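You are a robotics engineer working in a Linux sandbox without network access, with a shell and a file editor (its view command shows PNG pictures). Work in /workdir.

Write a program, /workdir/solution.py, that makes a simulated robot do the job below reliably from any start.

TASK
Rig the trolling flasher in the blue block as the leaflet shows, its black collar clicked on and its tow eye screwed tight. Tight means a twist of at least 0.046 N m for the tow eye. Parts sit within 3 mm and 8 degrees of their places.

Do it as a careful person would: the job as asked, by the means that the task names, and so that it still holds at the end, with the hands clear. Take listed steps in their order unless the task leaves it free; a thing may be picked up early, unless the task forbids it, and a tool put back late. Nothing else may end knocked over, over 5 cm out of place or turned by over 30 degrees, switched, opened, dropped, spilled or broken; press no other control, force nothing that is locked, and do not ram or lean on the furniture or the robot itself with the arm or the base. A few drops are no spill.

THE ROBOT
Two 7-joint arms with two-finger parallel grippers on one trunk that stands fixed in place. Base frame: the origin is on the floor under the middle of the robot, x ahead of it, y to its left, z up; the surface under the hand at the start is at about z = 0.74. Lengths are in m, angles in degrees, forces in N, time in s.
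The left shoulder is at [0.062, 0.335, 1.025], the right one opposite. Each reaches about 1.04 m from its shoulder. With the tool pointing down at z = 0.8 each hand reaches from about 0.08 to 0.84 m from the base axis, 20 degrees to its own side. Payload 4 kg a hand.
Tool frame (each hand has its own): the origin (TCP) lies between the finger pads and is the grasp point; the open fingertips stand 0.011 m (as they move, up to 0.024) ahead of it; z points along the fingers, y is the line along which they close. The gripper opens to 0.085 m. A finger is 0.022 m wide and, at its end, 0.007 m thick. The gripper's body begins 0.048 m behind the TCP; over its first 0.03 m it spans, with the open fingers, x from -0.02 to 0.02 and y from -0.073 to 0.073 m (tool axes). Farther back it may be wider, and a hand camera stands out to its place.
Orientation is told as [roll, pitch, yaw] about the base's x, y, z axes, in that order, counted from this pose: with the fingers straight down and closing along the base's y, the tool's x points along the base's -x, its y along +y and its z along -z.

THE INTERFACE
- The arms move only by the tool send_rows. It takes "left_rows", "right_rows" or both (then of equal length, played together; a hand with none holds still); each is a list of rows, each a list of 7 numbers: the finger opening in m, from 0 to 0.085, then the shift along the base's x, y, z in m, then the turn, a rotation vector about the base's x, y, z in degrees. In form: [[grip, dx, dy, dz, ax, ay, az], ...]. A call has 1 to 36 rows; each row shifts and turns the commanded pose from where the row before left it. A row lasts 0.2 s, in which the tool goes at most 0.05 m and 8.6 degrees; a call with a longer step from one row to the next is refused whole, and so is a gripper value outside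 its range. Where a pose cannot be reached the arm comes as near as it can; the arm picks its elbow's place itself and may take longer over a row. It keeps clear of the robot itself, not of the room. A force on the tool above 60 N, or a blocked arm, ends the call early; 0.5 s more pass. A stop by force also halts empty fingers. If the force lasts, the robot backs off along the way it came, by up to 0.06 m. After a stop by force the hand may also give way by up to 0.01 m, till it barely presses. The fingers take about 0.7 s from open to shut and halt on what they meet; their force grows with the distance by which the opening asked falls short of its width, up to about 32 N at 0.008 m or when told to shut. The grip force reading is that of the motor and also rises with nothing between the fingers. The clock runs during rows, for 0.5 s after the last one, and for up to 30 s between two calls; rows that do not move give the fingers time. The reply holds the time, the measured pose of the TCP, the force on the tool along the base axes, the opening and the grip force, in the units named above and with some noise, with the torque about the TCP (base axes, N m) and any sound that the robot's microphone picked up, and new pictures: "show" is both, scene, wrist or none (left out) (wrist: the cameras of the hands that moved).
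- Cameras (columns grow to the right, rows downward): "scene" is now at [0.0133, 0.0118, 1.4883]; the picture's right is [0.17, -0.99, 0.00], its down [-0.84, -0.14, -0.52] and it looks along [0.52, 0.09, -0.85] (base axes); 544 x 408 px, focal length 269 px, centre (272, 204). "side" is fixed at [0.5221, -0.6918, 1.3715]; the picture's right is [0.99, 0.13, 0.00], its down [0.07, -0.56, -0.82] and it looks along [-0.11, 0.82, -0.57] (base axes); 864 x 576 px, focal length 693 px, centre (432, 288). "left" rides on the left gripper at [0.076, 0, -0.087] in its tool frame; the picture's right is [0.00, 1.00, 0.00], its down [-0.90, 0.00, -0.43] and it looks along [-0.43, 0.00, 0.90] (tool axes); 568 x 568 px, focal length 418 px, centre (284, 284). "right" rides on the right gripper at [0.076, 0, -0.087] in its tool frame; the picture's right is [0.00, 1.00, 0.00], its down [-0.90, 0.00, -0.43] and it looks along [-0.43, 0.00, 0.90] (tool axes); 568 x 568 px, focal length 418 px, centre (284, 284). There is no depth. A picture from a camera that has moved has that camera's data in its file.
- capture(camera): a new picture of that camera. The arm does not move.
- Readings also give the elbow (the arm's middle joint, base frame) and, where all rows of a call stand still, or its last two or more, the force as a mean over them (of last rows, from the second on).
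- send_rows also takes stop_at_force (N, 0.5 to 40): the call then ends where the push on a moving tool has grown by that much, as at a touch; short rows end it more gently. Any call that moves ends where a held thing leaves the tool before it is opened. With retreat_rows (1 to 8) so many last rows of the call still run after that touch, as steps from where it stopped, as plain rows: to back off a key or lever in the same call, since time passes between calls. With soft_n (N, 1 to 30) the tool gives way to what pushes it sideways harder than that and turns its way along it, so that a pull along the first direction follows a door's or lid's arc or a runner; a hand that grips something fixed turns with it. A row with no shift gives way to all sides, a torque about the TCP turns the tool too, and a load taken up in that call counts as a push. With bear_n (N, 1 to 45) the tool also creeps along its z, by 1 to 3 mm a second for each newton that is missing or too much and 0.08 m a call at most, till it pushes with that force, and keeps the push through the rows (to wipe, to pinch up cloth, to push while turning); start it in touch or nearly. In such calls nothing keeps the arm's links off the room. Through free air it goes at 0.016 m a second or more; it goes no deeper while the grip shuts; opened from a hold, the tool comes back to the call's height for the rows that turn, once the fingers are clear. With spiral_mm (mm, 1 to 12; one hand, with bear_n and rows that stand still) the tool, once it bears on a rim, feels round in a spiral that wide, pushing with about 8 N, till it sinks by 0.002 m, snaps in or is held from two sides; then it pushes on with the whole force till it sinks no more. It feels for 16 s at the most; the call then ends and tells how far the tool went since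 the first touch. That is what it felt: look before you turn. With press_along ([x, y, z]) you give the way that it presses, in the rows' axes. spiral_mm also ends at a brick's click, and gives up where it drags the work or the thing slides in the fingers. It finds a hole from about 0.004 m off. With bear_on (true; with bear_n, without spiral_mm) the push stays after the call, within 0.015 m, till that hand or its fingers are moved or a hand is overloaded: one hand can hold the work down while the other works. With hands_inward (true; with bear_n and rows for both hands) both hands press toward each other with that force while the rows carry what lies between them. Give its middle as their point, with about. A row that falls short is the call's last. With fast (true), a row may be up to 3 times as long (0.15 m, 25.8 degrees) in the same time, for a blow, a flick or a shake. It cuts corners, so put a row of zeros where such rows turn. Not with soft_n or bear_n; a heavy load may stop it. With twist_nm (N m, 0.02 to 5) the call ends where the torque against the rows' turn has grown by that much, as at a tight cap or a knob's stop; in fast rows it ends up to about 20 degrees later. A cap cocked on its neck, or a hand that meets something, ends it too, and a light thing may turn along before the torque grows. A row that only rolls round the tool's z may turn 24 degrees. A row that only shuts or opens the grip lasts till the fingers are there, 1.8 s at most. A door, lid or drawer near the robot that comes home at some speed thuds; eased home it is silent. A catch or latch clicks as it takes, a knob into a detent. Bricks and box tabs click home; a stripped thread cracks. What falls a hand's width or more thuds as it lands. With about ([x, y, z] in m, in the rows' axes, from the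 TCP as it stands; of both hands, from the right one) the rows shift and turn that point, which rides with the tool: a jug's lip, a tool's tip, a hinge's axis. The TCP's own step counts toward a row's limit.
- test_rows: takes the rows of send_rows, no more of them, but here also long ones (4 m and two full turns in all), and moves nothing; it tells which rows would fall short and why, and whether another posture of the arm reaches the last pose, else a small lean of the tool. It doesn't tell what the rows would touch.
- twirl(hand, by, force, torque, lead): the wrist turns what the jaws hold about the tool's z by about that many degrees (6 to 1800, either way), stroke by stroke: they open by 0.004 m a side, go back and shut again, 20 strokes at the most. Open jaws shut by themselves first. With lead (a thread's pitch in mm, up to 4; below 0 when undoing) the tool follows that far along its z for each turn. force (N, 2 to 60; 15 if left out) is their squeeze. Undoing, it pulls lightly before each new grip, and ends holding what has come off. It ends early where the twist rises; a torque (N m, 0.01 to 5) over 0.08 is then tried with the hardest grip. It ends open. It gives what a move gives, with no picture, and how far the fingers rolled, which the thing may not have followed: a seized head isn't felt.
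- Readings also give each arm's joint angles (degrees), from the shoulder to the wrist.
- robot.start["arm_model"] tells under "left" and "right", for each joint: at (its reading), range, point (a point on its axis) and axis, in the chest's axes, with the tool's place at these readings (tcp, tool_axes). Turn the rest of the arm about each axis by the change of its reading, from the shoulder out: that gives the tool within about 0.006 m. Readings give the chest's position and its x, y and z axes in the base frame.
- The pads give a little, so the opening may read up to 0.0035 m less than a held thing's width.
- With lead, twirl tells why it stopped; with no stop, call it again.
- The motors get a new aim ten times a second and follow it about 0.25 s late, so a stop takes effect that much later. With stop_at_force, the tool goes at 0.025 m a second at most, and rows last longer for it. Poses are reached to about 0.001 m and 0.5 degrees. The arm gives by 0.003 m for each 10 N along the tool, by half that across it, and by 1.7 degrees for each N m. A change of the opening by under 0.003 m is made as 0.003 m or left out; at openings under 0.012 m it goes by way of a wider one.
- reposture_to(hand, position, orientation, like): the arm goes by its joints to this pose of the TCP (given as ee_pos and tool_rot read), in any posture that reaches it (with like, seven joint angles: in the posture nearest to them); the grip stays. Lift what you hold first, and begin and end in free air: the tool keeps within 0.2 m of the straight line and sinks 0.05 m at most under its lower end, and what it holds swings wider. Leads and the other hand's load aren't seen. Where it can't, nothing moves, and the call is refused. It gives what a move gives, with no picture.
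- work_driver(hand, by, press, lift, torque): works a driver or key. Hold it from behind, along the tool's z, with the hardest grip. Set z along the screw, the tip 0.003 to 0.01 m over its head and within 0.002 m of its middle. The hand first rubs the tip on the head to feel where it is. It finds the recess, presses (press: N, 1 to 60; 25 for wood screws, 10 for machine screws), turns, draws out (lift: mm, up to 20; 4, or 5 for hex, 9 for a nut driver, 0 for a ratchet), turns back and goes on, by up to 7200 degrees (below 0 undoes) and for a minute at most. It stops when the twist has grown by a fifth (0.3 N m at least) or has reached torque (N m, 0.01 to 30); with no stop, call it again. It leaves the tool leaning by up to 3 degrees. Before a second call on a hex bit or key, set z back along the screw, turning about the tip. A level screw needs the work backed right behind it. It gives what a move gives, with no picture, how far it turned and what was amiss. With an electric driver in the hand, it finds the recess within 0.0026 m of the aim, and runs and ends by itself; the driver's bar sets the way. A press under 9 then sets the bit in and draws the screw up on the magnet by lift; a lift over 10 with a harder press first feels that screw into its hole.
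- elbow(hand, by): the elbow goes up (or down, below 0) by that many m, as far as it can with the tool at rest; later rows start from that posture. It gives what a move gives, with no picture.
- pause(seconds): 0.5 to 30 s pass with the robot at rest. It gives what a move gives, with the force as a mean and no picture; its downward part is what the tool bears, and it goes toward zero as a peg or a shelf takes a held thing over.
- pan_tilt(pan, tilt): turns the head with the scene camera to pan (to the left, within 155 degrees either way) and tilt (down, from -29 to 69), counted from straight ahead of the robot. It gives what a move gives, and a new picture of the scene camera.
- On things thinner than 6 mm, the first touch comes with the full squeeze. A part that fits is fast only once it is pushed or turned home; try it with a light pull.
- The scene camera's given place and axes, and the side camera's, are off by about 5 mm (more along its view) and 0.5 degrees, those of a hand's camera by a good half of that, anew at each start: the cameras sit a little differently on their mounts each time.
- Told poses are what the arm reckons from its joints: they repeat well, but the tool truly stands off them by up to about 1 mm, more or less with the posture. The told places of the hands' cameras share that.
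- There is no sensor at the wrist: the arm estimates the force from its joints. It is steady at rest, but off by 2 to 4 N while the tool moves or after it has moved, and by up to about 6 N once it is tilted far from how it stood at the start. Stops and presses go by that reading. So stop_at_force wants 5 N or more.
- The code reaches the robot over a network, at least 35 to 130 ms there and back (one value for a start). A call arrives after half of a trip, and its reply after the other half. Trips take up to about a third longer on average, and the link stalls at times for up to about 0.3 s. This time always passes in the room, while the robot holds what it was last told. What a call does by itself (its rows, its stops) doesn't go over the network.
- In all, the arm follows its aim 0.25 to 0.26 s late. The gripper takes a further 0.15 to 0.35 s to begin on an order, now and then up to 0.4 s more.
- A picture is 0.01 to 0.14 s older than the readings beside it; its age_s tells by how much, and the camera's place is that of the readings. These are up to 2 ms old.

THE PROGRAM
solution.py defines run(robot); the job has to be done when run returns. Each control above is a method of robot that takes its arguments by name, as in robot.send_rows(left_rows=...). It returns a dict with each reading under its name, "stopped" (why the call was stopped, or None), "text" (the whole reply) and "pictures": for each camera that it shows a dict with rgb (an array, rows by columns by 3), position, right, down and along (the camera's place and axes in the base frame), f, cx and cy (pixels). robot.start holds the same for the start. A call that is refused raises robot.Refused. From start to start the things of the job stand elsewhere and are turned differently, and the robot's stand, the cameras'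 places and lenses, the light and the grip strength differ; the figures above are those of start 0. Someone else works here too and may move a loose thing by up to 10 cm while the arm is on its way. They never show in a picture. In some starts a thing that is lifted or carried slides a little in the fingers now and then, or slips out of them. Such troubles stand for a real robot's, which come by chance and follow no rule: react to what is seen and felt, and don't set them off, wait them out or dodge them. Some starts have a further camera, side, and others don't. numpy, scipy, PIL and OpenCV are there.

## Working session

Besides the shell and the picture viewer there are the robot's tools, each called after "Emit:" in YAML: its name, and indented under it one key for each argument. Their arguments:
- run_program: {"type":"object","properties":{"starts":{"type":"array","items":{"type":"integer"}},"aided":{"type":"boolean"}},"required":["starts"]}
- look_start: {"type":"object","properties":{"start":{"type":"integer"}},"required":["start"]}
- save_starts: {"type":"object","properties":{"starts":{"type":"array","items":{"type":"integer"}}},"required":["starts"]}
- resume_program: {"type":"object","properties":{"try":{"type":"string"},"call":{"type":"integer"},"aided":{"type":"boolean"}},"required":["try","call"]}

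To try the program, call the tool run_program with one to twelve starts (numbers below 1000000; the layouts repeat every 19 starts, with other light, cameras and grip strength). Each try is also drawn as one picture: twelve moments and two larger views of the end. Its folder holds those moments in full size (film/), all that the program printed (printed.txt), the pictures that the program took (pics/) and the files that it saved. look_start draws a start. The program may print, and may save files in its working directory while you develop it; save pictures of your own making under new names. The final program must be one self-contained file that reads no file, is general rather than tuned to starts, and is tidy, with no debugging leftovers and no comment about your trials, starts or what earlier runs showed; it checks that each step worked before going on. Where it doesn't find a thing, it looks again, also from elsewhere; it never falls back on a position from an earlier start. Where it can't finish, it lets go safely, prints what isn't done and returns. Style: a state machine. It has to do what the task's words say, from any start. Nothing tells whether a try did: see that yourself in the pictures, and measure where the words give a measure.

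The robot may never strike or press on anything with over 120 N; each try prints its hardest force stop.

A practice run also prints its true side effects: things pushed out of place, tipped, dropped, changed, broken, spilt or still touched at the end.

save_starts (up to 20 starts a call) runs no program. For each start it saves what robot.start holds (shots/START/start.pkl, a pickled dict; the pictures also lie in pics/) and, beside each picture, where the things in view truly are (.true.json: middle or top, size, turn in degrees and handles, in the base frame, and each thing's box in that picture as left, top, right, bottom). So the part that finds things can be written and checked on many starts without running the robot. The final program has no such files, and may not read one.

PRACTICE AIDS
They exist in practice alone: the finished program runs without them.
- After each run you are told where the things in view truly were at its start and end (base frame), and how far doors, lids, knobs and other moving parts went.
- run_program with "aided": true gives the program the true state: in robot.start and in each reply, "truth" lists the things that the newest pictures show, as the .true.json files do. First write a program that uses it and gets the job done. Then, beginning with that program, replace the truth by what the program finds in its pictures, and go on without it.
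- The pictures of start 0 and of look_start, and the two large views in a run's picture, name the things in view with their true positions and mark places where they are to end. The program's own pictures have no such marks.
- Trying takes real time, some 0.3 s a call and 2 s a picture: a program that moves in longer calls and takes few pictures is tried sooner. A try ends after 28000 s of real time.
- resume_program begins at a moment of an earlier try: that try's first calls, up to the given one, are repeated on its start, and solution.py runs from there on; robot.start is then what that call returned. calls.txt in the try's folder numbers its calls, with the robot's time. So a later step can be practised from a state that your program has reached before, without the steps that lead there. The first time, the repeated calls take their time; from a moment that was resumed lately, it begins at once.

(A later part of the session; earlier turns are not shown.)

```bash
        bare = Shape(*pieces)
        upright = Pose(self.shaft.pose.p, self.block.pose.R)
        pivot = UP * TAB_DEPTH / 2
        rough = best_move(bare, upright, views, np.c_[np.zeros((2, 3)), LEVEL * np.radians(2.6)], pivot)
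        pose, share = fit(bare, rough, views, 0.0001, [1.5, 1.5, 0.01], reaches=(2, 2), pivot=pivot)
        note("shaft", Thing(Kind("rod", bare, "", 0, 223, 0), pose), upright, share, views)
        if share < 0.3:
            raise Trouble("the shaft's tip is not to be seen")
        self.shaft.pose = Pose(upright.p, pose.R)

    def stack_height(self):
        """How far up the shaft the parts on it reach."""
        return 25 * MM + sum(thing.kind.rise for thing in self.rig[1:])

    def on_shaft(self, height, az):
        """The tool pose that has the held part's foot at a height on the shaft, with the camera side toward az."""
        held, shaft = self.arm.held, self.shaft.pose
        axis = -UP if self.part.shape is EYE else held.axis
        R = hand(az, upright_tilt(axis))
        return pinching(shaft(UP * height), swing(R @ axis, shaft.axis) @ R, held.p)

    def lower_on_shaft(self, height, **options):
        """Lowers the held part along the shaft toward a height, and tells how far above that it has stopped."""
        shaft, arm = self.shaft.pose, self.arm
        foot = self.lower(shaft.local(arm.pose(arm.held.p))[2] - height, -shaft.axis, **options)
        log(arm, "lowered to %.1f: %.1f short" % (height / MM, (shaft.local(foot)[2] - height) / MM))
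        return shaft.local(foot)[2] - height

    # ------------------------------------------------------------ parts that go on the shaft

    def looks_at_tip(self, az):
        """Two poses from which the camera sees the shaft's tip beside the held part."""
        over = self.on_shaft(SHAFT.height + 0.014, az)
        back = -np.sign(hand_angles(over.R)[1] - 5) * heading(az)
        reach = max(0.045, norm(self.part.shape.corners[:, :2]).max() + 0.02)
        if back @ heading(az) > 0:
            reach = 0.015
        return [over.shifted(reach * back + way * heading(az + 90)) for way in (0.045, -0.045)]

    def can_thread(self):
        """Whether the hand clears the shaft and the parts on it, as the part now sits in the fingers."""
        tilt = upright_tilt(self.arm.held.axis)
        return 44 < tilt < 70 or -42 < tilt < -26

    def choose_side(self, seat):
        """From where the hand comes to the shaft; after a trouble, from another side."""
        arm = self.arm
        cloud, boxes = self.bench.cloud(self.part, *self.rig), hand_boxes(spread_for(arm.width))
        sides = np.arange(-180, 180, 10.0)
        if self.part.shape in (STAR, CARRIER):
            twist = (self.on_shaft(seat, 0) @ arm.held).yaw
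            sides = self.block.pose.yaw - twist + np.arange(0, 360, 90)
        options = []
        for az in sides:
            low, looks = self.on_shaft(seat, az), self.looks_at_tip(az)
            away = low.shifted(self.way_out(low) + UP * 0.02)
            gap = min(self.bench.room(pose, boxes, cloud) for pose in (low, away))
            if gap > 3 * MM:
                cost = self.effort(arm, low) + max(self.strain(arm, pose) for pose in looks) + max(0, 0.02 - gap) / 0.003
                cost += 5 * (self.troubles > 0 and self.side is not None and abs(wrap(az - self.side)) < 25)
                options.append((cost, az, (looks[0].shifted(UP * 0.02), *looks, self.on_shaft(SHAFT.height, az), low, away)))
        for _, az, poses in sorted(options, key=lambda option: option[0]):
            if self.reaches(arm, *poses):
                return az, poses[1:]
        raise Trouble("there is no way to the shaft")

    def way_out(self, pose):
        """The level step that takes open fingers off the shaft."""
        return -0.06 * unit(pose.axis * [1, 1, 0])

    def thread(self):
        """Puts the held part over the shaft's tip."""
        arm, shape = self.arm, self.part.shape
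        top, seat = SHAFT.height, self.stack_height() - self.part.kind.sink
        if not self.can_thread():
            return self.lay_aside()
        self.side, poses = self.choose_side(seat)
        self.travel(arm, poses[0], poses[1:])
        views = [arm.look(), arm.look(poses[1])]
        self.measure_shaft(views)
        self.check_hold(views)
        if not self.can_thread():
            return self.lay_aside()
        arm.move(self.on_shaft(top + 0.014, self.side), step=0.02)
        arm.settle(self.on_shaft(top + 0.004, self.side), arm.held.p)
        log(arm, "settled", self.on_shaft(top + 0.004, self.side))
        arm.heard = ""
        entry = min(0.014, top - seat - 0.002)
        if self.lower_on_shaft(top - entry, force=8) > max(entry - 0.005, 0.002):
            raise Trouble("the %s does not go over the shaft" % self.part.kind.name)
        note("entered", Thing(self.part.kind, arm.pose @ arm.held), None, 0, [arm.look()])
        return self.seat

    def seat(self):
        """Lowers the part onto the one below and lets go. If it slips, it slides there by itself."""
        arm, part = self.arm, self.part
        seat = self.stack_height() - part.kind.sink
        try:
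            self.descend(seat)
        except Trouble:
            if arm.load:
                raise
        self.let_go(Pose(self.shaft.pose(UP * seat), (arm.pose @ arm.held).R))
        return self.press_collar if part.shape is COLLAR else self.draw_back

    def descend(self, seat):
        """The star and the collar have to find the bush's boss on their way down, the hood the tips of the leaves."""
        arm, shape = self.arm, self.part.shape
        wide_bore = shape in (STAR, COLLAR)
        if SHAFT.height - seat > 0.035:
            self.lower_on_shaft(seat + 0.018, step=0.005, force=10)
        for offset in np.r_[np.zeros((1, 3)), circle(4) * 1.2 * MM]:
            if wide_bore:
                arm.settle(self.on_shaft(seat + 0.013, self.side).shifted(offset), arm.held.p)
            else:
                arm.slide(offset)
            if self.lower_on_shaft(seat - 0.005, step=0.0012, force=6) - 0.005 < (0.0045 if shape is COLLAR else 0.003):
                return
            arm.slide(UP * 0.008 - offset * (not wide_bore), step=0.004)
        raise Trouble("the %s does not go down to its place" % self.part.kind.name)

    def press_collar(self):
        """Presses the collar down with the fingertips, one on each side of the bush's boss, till it clicks."""
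        arm, collar = self.arm, self.part
        gap, tilt = 0.017, THREAD_TILT
        corner = np.array([-PAD_HALF, 0, fingertip(gap)])
        top = collar.pose(UP * COLLAR.height)
        push = unit(0.3 * heading(self.side) - UP)
        arm.slide(UP * 0.018, step=0.008)
        arm.grip = gap
        for depth in (0.008, 0.011, 0.013):
            if "snap" in arm.heard or "click" in arm.heard:
                break
            pose = pinching(top - 1.0 * MM * heading(self.side), hand(self.side, tilt), corner)
            arm.move(pose.shifted(UP * 0.02), step=0.01)
            arm.settle(pose.shifted(UP * 0.012), corner, rise=6 * MM)
            arm.slide(-UP * 0.015, step=0.0012, stop_at_force=8)
            log(arm, "touch", pose)
            note("touch", collar, None, 0, [arm.look()])
            for _ in range(round(depth / 0.002)):
                if "snap" not in arm.heard and "click" not in arm.heard and not arm.slide(push * 0.002, step=0.001):
                    break
                log(arm, "press", pose)
            arm.move(pose.shifted(UP * 0.012), step=0.005)
        if "snap" not in arm.heard and "click" not in arm.heard:
            print("The collar was pressed home, but no click was heard.")
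        return self.draw_back

    def draw_back(self):
        """Takes the fingers off the shaft and looks whether the part is in its place."""
        arm, part = self.arm, self.part
        lifted = arm.aim.shifted(UP * 0.015)
        arm.move(lifted, step=0.008)
        arm.grip = max(arm.grip, 0.04)
        view = arm.look(lifted.shifted(self.way_out(lifted) + UP * 0.01), step=0.02)
        found, share = fit(part.shape, part.pose, [view], [0.0005, 0.0005, 0.002], [1, 1, 4])
        note("rigged", Thing(part.kind, found), part.pose, share, [view])
        return self.count_in()

    # ------------------------------------------------------------ the leaves

    def leaf_seat(self, slot, turned=0.0):
        return self.rigged(CARRIER)[0].pose @ Pose(R=spin(90 * slot + turned)) @ Pose(LEAF_SEAT)

    def place_rotor(self, pose):
        self.rigged(CARRIER)[0].pose = pose
        for leaf in self.rigged(LEAF):
            leaf.pose = self.leaf_seat(leaf.slot)

    def measure_rotor(self, views):
        carrier = self.rigged(CARRIER)[0]
        pivot = UP * 0.021
        turned = best_move(CARRIER, carrier.pose, views, np.array([[0, 0, 0, 0, 0, 0.7], [0, 0, 0.001, 0, 0, 0]]), pivot)
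        fits = [fit(CARRIER, pose, views, [0.002, 0.002, 0.0005], [1, 1, 5], pivot=pivot) for pose in (carrier.pose, turned)]
        pose, share = max(fits, key=lambda each: each[1])
        note("rotor", Thing(carrier.kind, pose), carrier.pose, share, views)
        self.place_rotor(pose)

    def over_slot(self, slot, turned=0.0):
        """The tool poses in which the held leaf is brought to a slot, the last with the leaf in its seat."""
        seat = self.leaf_seat(slot, turned)
        goal = seat @ self.arm.held.inverse()
        return [goal.shifted(UP * 0.03 + seat.R @ [0.015, 0.02, 0]), goal.shifted(UP * 0.028), goal]

    def slot_leaf(self):
        arm, part = self.arm, self.part
        empty = set(range(4)) - {leaf.slot for leaf in self.rigged(LEAF)}
        within_reach = [slot for slot in empty if self.reaches(arm, *self.over_slot(slot))]
        if not within_reach:
            raise Trouble("no slot for the leaf is within reach")
        slot = min(within_reach, key=lambda slot: self.strain(arm, self.over_slot(slot)[1]))
        poses = self.over_slot(slot)
        self.travel(arm, poses[0], poses[1:])
        self.measure_rotor([arm.look(), arm.look(poses[1])])
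        goal, seat = self.over_slot(slot)[-1], self.leaf_seat(slot)
        arm.settle(goal.shifted(seat.axis * 0.022), arm.held.p, rise=6 * MM)
        note("over", Thing(part.kind, arm.pose @ arm.held), None, 0, [arm.look()])
        foot = self.lower(0.026, -seat.axis, step=0.0012, force=6)
        log(arm, "in", goal)
        if foot[2] > seat.p[2] + 0.005:
            raise Trouble("the leaf does not go into its slot")
        part.slot = slot
        self.turn_rotor(empty - {slot})
        self.let_go(self.leaf_seat(slot))
        arm.slide(UP * 0.025, step=0.008)
        view = self.glance(arm, part.pose.R @ [0.012, 0.03, 0], part.pose.R @ [0.012, -0.03, 0])
        found, share = fit(LEAF, part.pose, [view], 0.001, 3)
        note("rigged", Thing(part.kind, found), part.pose, share, [view])
        return self.count_in()

    def turn_rotor(self, empty):
        """Turns the carrier by the leaf in the fingers: to bring an empty slot near, at last to square it with the block."""
        arm, carrier = self.arm, self.rigged(CARRIER)[0]
        askew = wrap(carrier.pose.yaw - self.block.pose.yaw, 90)
        options = []
        for angle in np.arange(-90, 91, 15 if empty else 90) - askew:
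            strain = min([self.strain(arm, self.over_slot(slot, angle)[1]) for slot in empty], default=0)
            options.append((max(0, strain - 1.5) + abs(angle) / 90, angle))
        start = carrier.pose.inverse() @ arm.aim.shifted(UP * 1.5 * MM)
        for _, angle in sorted(options):
            arc = [carrier.pose @ Pose(R=spin(each)) @ start for each in np.linspace(0, angle, int(abs(angle) / 4) + 2)]
            if self.roomy(arm, arm.chain.follow(arm.joints, arc + spread([arc[-1], arc[-1].shifted(UP * 0.04)]))):
                if abs(angle) > 2:
                    arm.move(*arc, rest=1)
                    log(arm, "turned %.0f" % angle)
                    self.place_rotor(carrier.pose @ Pose(R=spin(angle)))
                return

    # ------------------------------------------------------------ the tow eye

    def start_eye(self):
        """Sets the tow eye on the shaft's tip."""
        arm, top = self.arm, SHAFT.height
        az = azimuth(self.shaft.pose.p - arm.chain.shoulder)
        over = self.on_shaft(top + 0.015, az)
        looks = [over.shifted(-0.01 * heading(az) + way * heading(az + 90)) for way in (0.04, -0.04)]
        self.travel(arm, looks[0], [looks[1], self.on_shaft(top - 0.012, az)])
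        views = [arm.look(), arm.look(looks[1])]
        self.measure_shaft(views)
        self.check_hold(views)
        arm.move(self.on_shaft(top + 0.014, az), step=0.02)
        arm.settle(self.on_shaft(top + 0.004, az), arm.held.p)
        short = self.lower_on_shaft(top - 0.008, step=0.001, force=6)
        note("ontip", Thing(self.part.kind, arm.pose @ arm.held), None, 0, [arm.look()])
        if not 0.002 < short < 0.0095:
            raise Trouble("the tow eye does not sit on the shaft's tip")
        return self.tighten

    def twirl(self, by):
        """Screws the tow eye on, and tells whether it has come tight."""
        arm = self.arm
        arm.read(self.robot.twirl(hand=arm.name, by=by, force=25, torque=TIGHT, lead=PITCH))
        arm.aim, arm.grip = arm.pose, arm.opening
        log(arm, "twirl")
        return "torque asked for" in (arm.reply["stopped"] or "")

    def tighten(self):
        arm, start = self.arm, self.arm.pose.p[2]
        arm.load = None
        tight = any(self.twirl(900) for _ in range(6)) and self.twirl(90)
        self.part.pose = Pose(self.shaft.pose(UP * self.stack_height()), self.shaft.pose.R)
        arm.set_grip(0.04, rest=3)
        arm.slide(UP * 0.04, step=0.01)
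        note("tight", self.part, None, start - arm.pose.p[2] + 0.04, [self.glance(arm, [0, 0.03, 0])])
        if not tight:
            raise Trouble("the tow eye does not come tight")
        return self.count_in()

    # ------------------------------------------------------------ troubles and the end

    def lay_aside(self):
        return self.put_back if self.part.kind.perch else self.set_down

    def recover(self):
        """Gets clear. A part still in the fingers is tried again, at times with a new grip; else the bench is surveyed."""
        arm = self.arm
        if arm:
            if not arm.load:
                arm.set_grip(max(arm.grip, spread_for(arm.width)), rest=3)
            self.leave(arm)
        if arm and arm.load:
            return self.place() if self.troubles % 3 and self.grasp.final else self.lay_aside()
        return self.survey

    def finish(self):
        """Puts down what is held, takes the hands away and tells what is left undone."""
        if self.arm and self.arm.load:
            with contextlib.suppress(Trouble, self.robot.Refused):
                self.leave(self.arm)
                self.lay_aside()()
        for arm in self.arms:
            with contextlib.suppress(Trouble, self.robot.Refused):
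                self.park(arm)
        left = ORDER[len(self.rig):]
        print("Not done: %s." % ", ".join(left) if left else "The flasher is rigged.")


def run(robot):
    Rigger(robot).run()
E
python3 - <<'E'
s=open('/workdir/src/g_job.py').read()
s=s.replace("arm.slide(-UP * (0.008 if over_origin.drop else 0.012), step=0.001, stop_at_force=6) if False else arm.slide(-UP * 0.012, step=0.001, stop_at_force=6)","self.lower(0.012, step=0.001, force=6)")
open('/workdir/src/g_job.py','w').write(s)
s=open('/workdir/src/a_geom.py').read()
s=s.replace('''def swing(a, b):''','''def angle_between(A, B):
    """How far two sets of axes are turned from each other, in degrees."""
    return np.degrees(np.arccos(np.clip((np.sum(A * B) - 1) / 2, -1, 1)))


def swing(a, b):''')
open('/workdir/src/a_geom.py','w').write(s)
E
cat > dev/dbg.py <<'E'


# ---- development helpers
import pickle, os, io
np.set_printoptions(precision=4,suppress=True,linewidth=160)
def say(*a):
    print(*a,file=open('log.txt','a'))
def keep(view,name):
    cv2.imwrite(name+'.png',view.rgb[...,::-1])
    pickle.dump(dict(f=view.f,cx=view.centre[0]+.5,cy=view.centre[1]+.5,cam=(view.camera.p,view.camera.R),tool=None if view.tool is None else (view.tool.p,view.tool.R),opening=view.opening),open(name+'.pkl','wb'))
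def loadv(name):
    name=name[:-4] if name[-4:] in('.png','.pkl') else name
    d=pickle.load(open(name+'.pkl','rb'));d['rgb']=cv2.imread(name+'.png')[...,::-1].copy()
    return View(d,Pose(*d['cam']),d['tool'] and Pose(*d['tool']),d['opening'])
_n=[0]
def note(tag,thing,prior,share,views):
    _n[0]+=1
    if thing is None:
        say('#%03d'%_n[0],tag,'NOTHING')
        for i,v in enumerate(views): keep(v,'v%03d%s_%s_nothing'%(_n[0],'abcdefghijklmnopqrstuvwxyz'[i],tag))
        return
    k=thing.kind;h=UP*k.hold
    d='' if prior is None else 'd %s rot %s'%(np.round((thing.pose(h)-prior(h))/MM,1),np.round(np.degrees(rotvec(thing.pose.R@prior.R.T)),1))
    say('#%03d'%_n[0],tag,k.name,np.round(thing.pose(h),4),'lean %.1f yaw %.1f'%(lean(thing.pose.axis),thing.pose.yaw),d,'share %.3f'%share)
    for i,v in enumerate(views):
        name='v%03d%s_%s_%s'%(_n[0],'abcdefghijklmnopqrstuvwxyz'[i],tag.replace(' ',''),k.name.replace(' ',''))
        keep(v,name);pickle.dump((k.name,thing.pose.p,thing.pose.R,None if prior is None else (prior.p,prior.R)),open(name+'.fit','wb'))
def log(a,tag='',tgt=None):
    r=a.reply;n=a.name
    say('   ',tag,n[0],'t',r['t'],np.round(a.pose.p,4),np.round(hand_angles(a.pose.R)).astype(int),'F',r[n+'_force'],'o',r[n+'_opening'],'' if tgt is None else np.round((a.pose.p-tgt.p)*1000,1),(r.get('stopped') or '')[:40],extra(r))
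def extra(r):
    return ' | '.join(l for l in r.get('text','').splitlines() if not l.startswith(('t:','left_','right_','chest','head pan','stopped','hardest')) and 'joints allow' not in l)[:200]
class Counted:
    def __init__(s,robot,n=0): s._r=robot;s.n=n;s.start=robot.start;s.Refused=robot.Refused
    def __getattr__(s,k):
        f=getattr(s._r,k)
        def g(**kw):
            try: r=f(**kw)
            except s.Refused as e:
                say('    [REFUSED %s]'%k,str(e)[:300],{a:np.round(b,2).tolist() if isinstance(b,list) else b for a,b in kw.items() if 'rows' not in a});raise
            s.n+=1
            if k in('send_rows','reposture_to','elbow','twirl'):
                pickle.dump((s.n,k,kw,{a:b for a,b in r.items() if a not in('pictures','truth')}),open('moves.log','ab'))
                if r['stopped'] and 'as much as was asked' not in r['stopped']: say('    [STOP %d]'%s.n,r['stopped'][:200],r['left_elbow'],r['right_elbow'])
                if 'heard' in r['text']: say('    [%d t=%s]'%(s.n,r['t']),[l for l in r['text'].splitlines() if 'heard' in l])
            return r
        return g
_SHAPES=lambda:{**{k:v for k,v in globals().items() if isinstance(v,Shape)},**{'stand%d'%i:v for i,v in enumerate(STANDS.values())}}
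class _P(pickle.Pickler):
    def persistent_id(s,o):
        if isinstance(o,Counted): return ('robot',)
        if isinstance(o,Kind) and o.name in KINDS: return ('kind',o.name)
        if isinstance(o,Shape):
            for k,v in _SHAPES().items():
                if v is o: return ('s',k)
        if isinstance(o,type) and globals().get(o.__name__) is o: return ('g',o.__name__)
def checkpoint(job,state):
    if state is None: return
    job._state=state.__name__;job._n=_n[0]
    for a in job.arms: a.reply={k:v for k,v in a.reply.items() if k not in('pictures','truth','arm_model')}
    _P(open('ck_%04d.st'%job.robot.n,'wb')).dump(job)
    say('== ck',job.robot.n,state.__name__,len(job.rig),job.part and job.part.kind.name,'t',max(a.reply['t'] for a in job.arms))
    if len(job.rig)>=UNTIL: raise SystemExit
def load_state(path,robot):
    class U(pickle.Unpickler):
        def persistent_load(s,i): return robot if i[0]=='robot' else KINDS[i[1]] if i[0]=='kind' else _SHAPES()[i[1]] if i[0]=='s' else globals()[i[1]]
    job=U(open(path,'rb')).load();_n[0]=job._n
    return job,getattr(job,job._state)
UNTIL=99
E
cat > dev/drive.py <<'E'

import builtins
def print(*a,**k):
    builtins.print(*a,**k)
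    if 'file' not in k: say('!!',*a)
def run(robot):
    robot=Counted(robot)
    if RESUME:
        robot.n=int(RESUME[-7:-3]);job,state=load_state(RESUME,robot);job.get_bearings=state
    else: job=Rigger(robot)
    try: job.run()
    except SystemExit: pass
E
cat > mk.sh <<'E'
#!/bin/bash
# usage: mk.sh [UNTIL] [RESUME file]
cd /workdir
(cat src/*.py dev/dbg.py; echo "UNTIL=${1:-99};RESUME='${2:+/workdir/$2}'"; cat ${DRIVE:-dev/drive.py}) > solution.py
python3 -c "exec(open('/workdir/solution.py').read())"
E
./mk.sh && cat > dev/tsurvey.py <<'E'
exec(open('/workdir/dev/env.py').read())
import time
class R:
    def __init__(s,N): s.start=pickle.load(open('/workdir/shots/%d/start.pkl'%N,'rb'))
for N in map(int,sys.argv[1:]):
    t0=time.time();B,V,names,T,sc=survey_data(N);TT,S=true_things(T)
    job=Rigger(R(N));job.bench=Bench(B);out=[]
    def note(tag,th,prior,q,views):
        k=th.kind.name;tr=[t for t in TT if t.kind.name==k];e='';out.append(q)
        if tr: t=min(tr,key=lambda t:norm(t.middle-th.middle));e='%s tilt %d'%(np.round((th.middle-t.middle)/MM,1),t.tilt)
        bad=q<.45 or (tr and (norm(th.middle-t.middle)>.0035 or abs(min(lean(th.pose.axis),180-lean(th.pose.axis))-min(t.tilt,180-t.tilt))>8 or k=='shaft' and th.pose.axis[1]>0))
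        if bad: print('%-13s q %.2f'%(k,q),np.round(th.middle,3),'lean %.0f yaw %.0f'%(lean(th.pose.axis),th.pose.yaw),e)
    ok=job.find_things(V);b=job.bench
    job.robot=Counted.__new__(Counted);_P(open('/workdir/dev/bench%d.st'%N,'wb')).dump(b)
    fp=''
    if os.environ.get('FP'):
        s=Search(b,V,b.board([0.06,0,0]),np.array([.3,.56]),2*MM);s.explain(*b.bodies());s.explain_room()
        fp=' '.join('%.2f'%s.find(k)[1] for k in list(KINDS.values())[2:])
    print('==',N,ok,round(time.time()-t0),' '.join('%.2f'%q for q in out),'|',fp,flush=True)
E
export FP=1; (python3 dev/tsurvey.py 0 1 2 3 4 5 6 7 8 9 > /tmp/a.txt 2>&1 &  python3 dev/tsurvey.py 10 11 12 13 14 15 16 17 18 > /tmp/b.txt 2>&1; wait); cat /tmp/a.txt /tmp/b.txt
```

```text
== 0 True 53 0.60 0.69 0.80 0.73 0.71 0.68 0.83 0.80 0.83 0.75 0.82 0.71 0.81 0.76 0.60 0.57 0.53 0.49 0.82 0.73 | 0.00 0.00 0.00 0.48 0.11 0.25 0.18 0.27 0.27 0.19 0.17 0.21 0.27
red bead      q 0.69 [ 0.646 -0.237  0.745] lean 91 yaw -47 [-2.1  1.1  0.2] tilt 0
leaf          q 0.44 [ 0.558 -0.266  0.804] lean 0 yaw -1 [-2.9 -0.6  0.1] tilt 1
== 1 False 50 0.49 0.68 0.79 0.71 0.69 0.68 0.74 0.74 0.81 0.69 0.80 0.66 0.84 0.67 0.56 0.59 0.52 0.44 0.67 0.71 | 0.79 0.71 0.70 0.72 0.81 0.69 0.80 0.67 0.84 0.67 0.42 0.64 0.62
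leaflet       q 0.44 [0.667 0.155 0.768] lean 2 yaw -2 
red bead      q 0.67 [0.321 0.111 0.746] lean 89 yaw -0 [-1.1 -0.2  1.4] tilt 0
== 2 True 47 0.44 0.72 0.85 0.67 0.75 0.67 0.84 0.81 0.79 0.79 0.78 0.65 0.84 0.74 0.67 0.60 0.58 0.53 0.70 0.81 | 0.00 0.00 0.00 0.47 0.14 0.25 0.19 0.37 0.23 0.24 0.14 0.66 0.25
== 3 True 54 0.46 0.69 0.80 0.72 0.85 0.74 0.78 0.82 0.83 0.76 0.82 0.72 0.81 0.70 0.64 0.60 0.57 0.52 0.76 0.85 | 0.07 0.07 0.00 0.40 0.12 0.12 0.18 0.39 0.31 0.20 0.15 0.20 0.37
red bead      q 0.70 [ 0.227 -0.149  0.746] lean 88 yaw 0 [-0.9  0.2  0.9] tilt 0
== 4 True 53 0.53 0.69 0.82 0.72 0.75 0.70 0.86 0.81 0.82 0.77 0.78 0.66 0.84 0.74 0.59 0.59 0.57 0.50 0.68 0.78 | 0.00 0.00 0.00 0.44 0.12 0.31 0.15 0.19 0.12 0.14 0.11 0.50 0.25
leaflet       q 0.44 [0.649 0.067 0.767] lean 1 yaw -0 
red bead      q 0.72 [ 0.471 -0.174  0.764] lean 88 yaw -0 [-1.1  0.7  0.8] tilt 0
== 5 True 51 0.44 0.70 0.84 0.72 0.79 0.72 0.78 0.82 0.82 0.79 0.81 0.66 0.80 0.74 0.60 0.57 0.57 0.48 0.80 0.86 | 0.00 0.00 0.00 0.42 0.10 0.09 0.12 0.26 0.18 0.18 0.10 0.00 0.15
== 6 True 53 0.48 0.69 0.77 0.72 0.71 0.71 0.82 0.68 0.81 0.74 0.82 0.59 0.75 0.68 0.60 0.54 0.59 0.51 0.78 0.73 | 0.00 0.00 0.00 0.51 0.12 0.14 0.19 0.36 0.25 0.21 0.18 0.22 0.25
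== 7 True 50 0.53 0.64 0.83 0.73 0.77 0.74 0.82 0.84 0.80 0.74 0.75 0.65 0.81 0.68 0.61 0.56 0.59 0.47 0.80 0.72 | 0.00 0.00 0.00 0.47 0.09 0.10 0.15 0.27 0.16 0.22 0.12 0.00 0.32
== 8 True 42 0.46 0.68 0.86 0.74 0.83 0.80 0.73 0.81 0.81 0.75 0.78 0.62 0.85 0.68 0.60 0.63 0.62 0.53 0.84 0.76 | 0.12 0.12 0.00 0.54 0.12 0.10 0.20 0.22 0.21 0.17 0.12 0.00 0.29
red bead      q 0.65 [0.495 0.156 0.765] lean 92 yaw -179 [0.  0.1 1.6] tilt 0
== 9 True 36 0.47 0.66 0.82 0.74 0.65 0.65 0.84 0.82 0.81 0.76 0.79 0.56 0.76 0.73 0.61 0.62 0.60 0.49 0.69 0.82 | 0.00 0.00 0.00 0.49 0.10 0.09 0.17 0.26 0.21 0.15 0.11 0.61 0.24
leaf          q 0.45 [ 0.56  -0.214  0.804] lean 0 yaw -0 [-1.3  1.1 -0.5] tilt 1
== 10 False 58 0.45 0.69 0.82 0.73 0.75 0.70 0.85 0.82 0.84 0.78 0.80 0.67 0.86 0.73 0.62 0.60 0.57 0.45 0.80 0.83 | 0.82 0.73 0.75 0.85 0.84 0.77 0.81 0.66 0.87 0.73 0.62 0.80 0.81
leaflet       q 0.42 [ 0.699 -0.143  0.767] lean 1 yaw -2 
== 11 True 46 0.42 0.68 0.82 0.72 0.71 0.72 0.84 0.88 0.80 0.75 0.81 0.64 0.81 0.70 0.57 0.56 0.52 0.48 0.82 0.87 | 0.17 0.12 0.00 0.47 0.12 0.11 0.17 0.28 0.29 0.24 0.16 0.00 0.28
leaf          q 0.44 [ 0.509 -0.215  0.804] lean 0 yaw -4 [-2.1  0.2 -0. ] tilt 1
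== 12 False 53 0.51 0.68 0.78 0.69 0.69 0.60 0.78 0.84 0.80 0.71 0.79 0.62 0.77 0.69 0.59 0.56 0.55 0.44 0.67 0.79 | 0.79 0.69 0.65 0.86 0.80 0.71 0.79 0.62 0.78 0.71 0.45 0.65 0.62
keel weight   q 0.59 [ 0.24  -0.06   0.767] lean 91 yaw -146 [-0.5 -0.2  0.8] tilt 0
== 13 True 52 0.54 0.67 0.81 0.75 0.75 0.75 0.78 0.79 0.78 0.79 0.81 0.70 0.59 0.69 0.58 0.61 0.56 0.48 0.82 0.71 | 0.00 0.00 0.00 0.49 0.12 0.21 0.18 0.17 0.22 0.18 0.10 0.00 0.25
== 14 True 53 0.49 0.70 0.86 0.76 0.77 0.75 0.82 0.82 0.81 0.71 0.82 0.62 0.82 0.71 0.61 0.63 0.65 0.63 0.67 0.81 | 0.00 0.00 0.00 0.48 0.12 0.13 0.19 0.19 0.24 0.27 0.12 0.59 0.22
== 15 True 51 0.47 0.71 0.85 0.72 0.75 0.69 0.83 0.81 0.81 0.73 0.83 0.66 0.74 0.71 0.63 0.62 0.61 0.55 0.80 0.91 | 0.00 0.00 0.00 0.45 0.12 0.08 0.15 0.39 0.20 0.20 0.12 0.00 0.25
green bead    q 0.80 [0.228 0.304 0.746] lean 89 yaw -0 [ 0.3 -1.   0.7] tilt 0
== 16 True 53 0.52 0.69 0.79 0.74 0.78 0.68 0.88 0.80 0.78 0.75 0.81 0.60 0.69 0.69 0.58 0.61 0.57 0.49 0.68 0.72 | 0.12 0.17 0.00 0.48 0.11 0.10 0.18 0.31 0.19 0.17 0.10 0.63 0.26
keel weight   q 0.63 [0.291 0.104 0.766] lean 87 yaw 29 [-0.3 -0.6  0.4] tilt 0
leaf          q 0.43 [ 0.51  -0.264  0.804] lean 0 yaw 1 [-0.8  0.9  0.1] tilt 1
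== 17 False 53 0.46 0.69 0.82 0.66 0.84 0.74 0.84 0.83 0.82 0.78 0.76 0.65 0.63 0.73 0.59 0.60 0.58 0.43 0.78 0.82 | 0.82 0.67 0.82 0.83 0.82 0.79 0.76 0.65 0.57 0.74 0.58 0.77 0.83
== 18 True 41 0.52 0.69 0.83 0.74 0.77 0.62 0.81 0.80 0.78 0.75 0.79 0.59 0.78 0.71 0.64 0.57 0.57 0.53 0.79 0.83 | 0.00 0.00 0.00 0.48 0.08 0.09 0.15 0.31 0.21 0.14 0.09 0.17 0.19
```

```bash
cd /workdir && wc -l src/* dev/*.py && cat mk.sh
```

```text
   124 src/a_geom.py
   320 src/b_arm.py
   322 src/c_shapes.py
   156 src/d_world.py
   200 src/e2_survey.py
   167 src/e_motion.py
    75 src/f_grasp.py
   615 src/g_job.py
    16 dev/collect.py
    69 dev/dbg.py
    12 dev/drive.py
    14 dev/e1.py
    22 dev/e2.py
    18 dev/e3.py
    29 dev/e4.py
    25 dev/e5.py
    47 dev/e6.py
     9 dev/e7.py
    43 dev/env.py
    34 dev/fake.py
    33 dev/kin.py
    41 dev/kinlib.py
    10 dev/kinsim.py
    38 dev/lib0.py
    18 dev/mont.py
    19 dev/show.py
    15 dev/tri.py
    19 dev/tsurvey.py
    31 dev/v0.py
  2541 total
#!/bin/bash
# usage: mk.sh [UNTIL] [RESUME file]
cd /workdir
(cat src/*.py dev/dbg.py; echo "UNTIL=${1:-99};RESUME='${2:+/workdir/$2}'"; cat ${DRIVE:-dev/drive.py}) > solution.py
python3 -c "exec(open('/workdir/solution.py').read())"
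```

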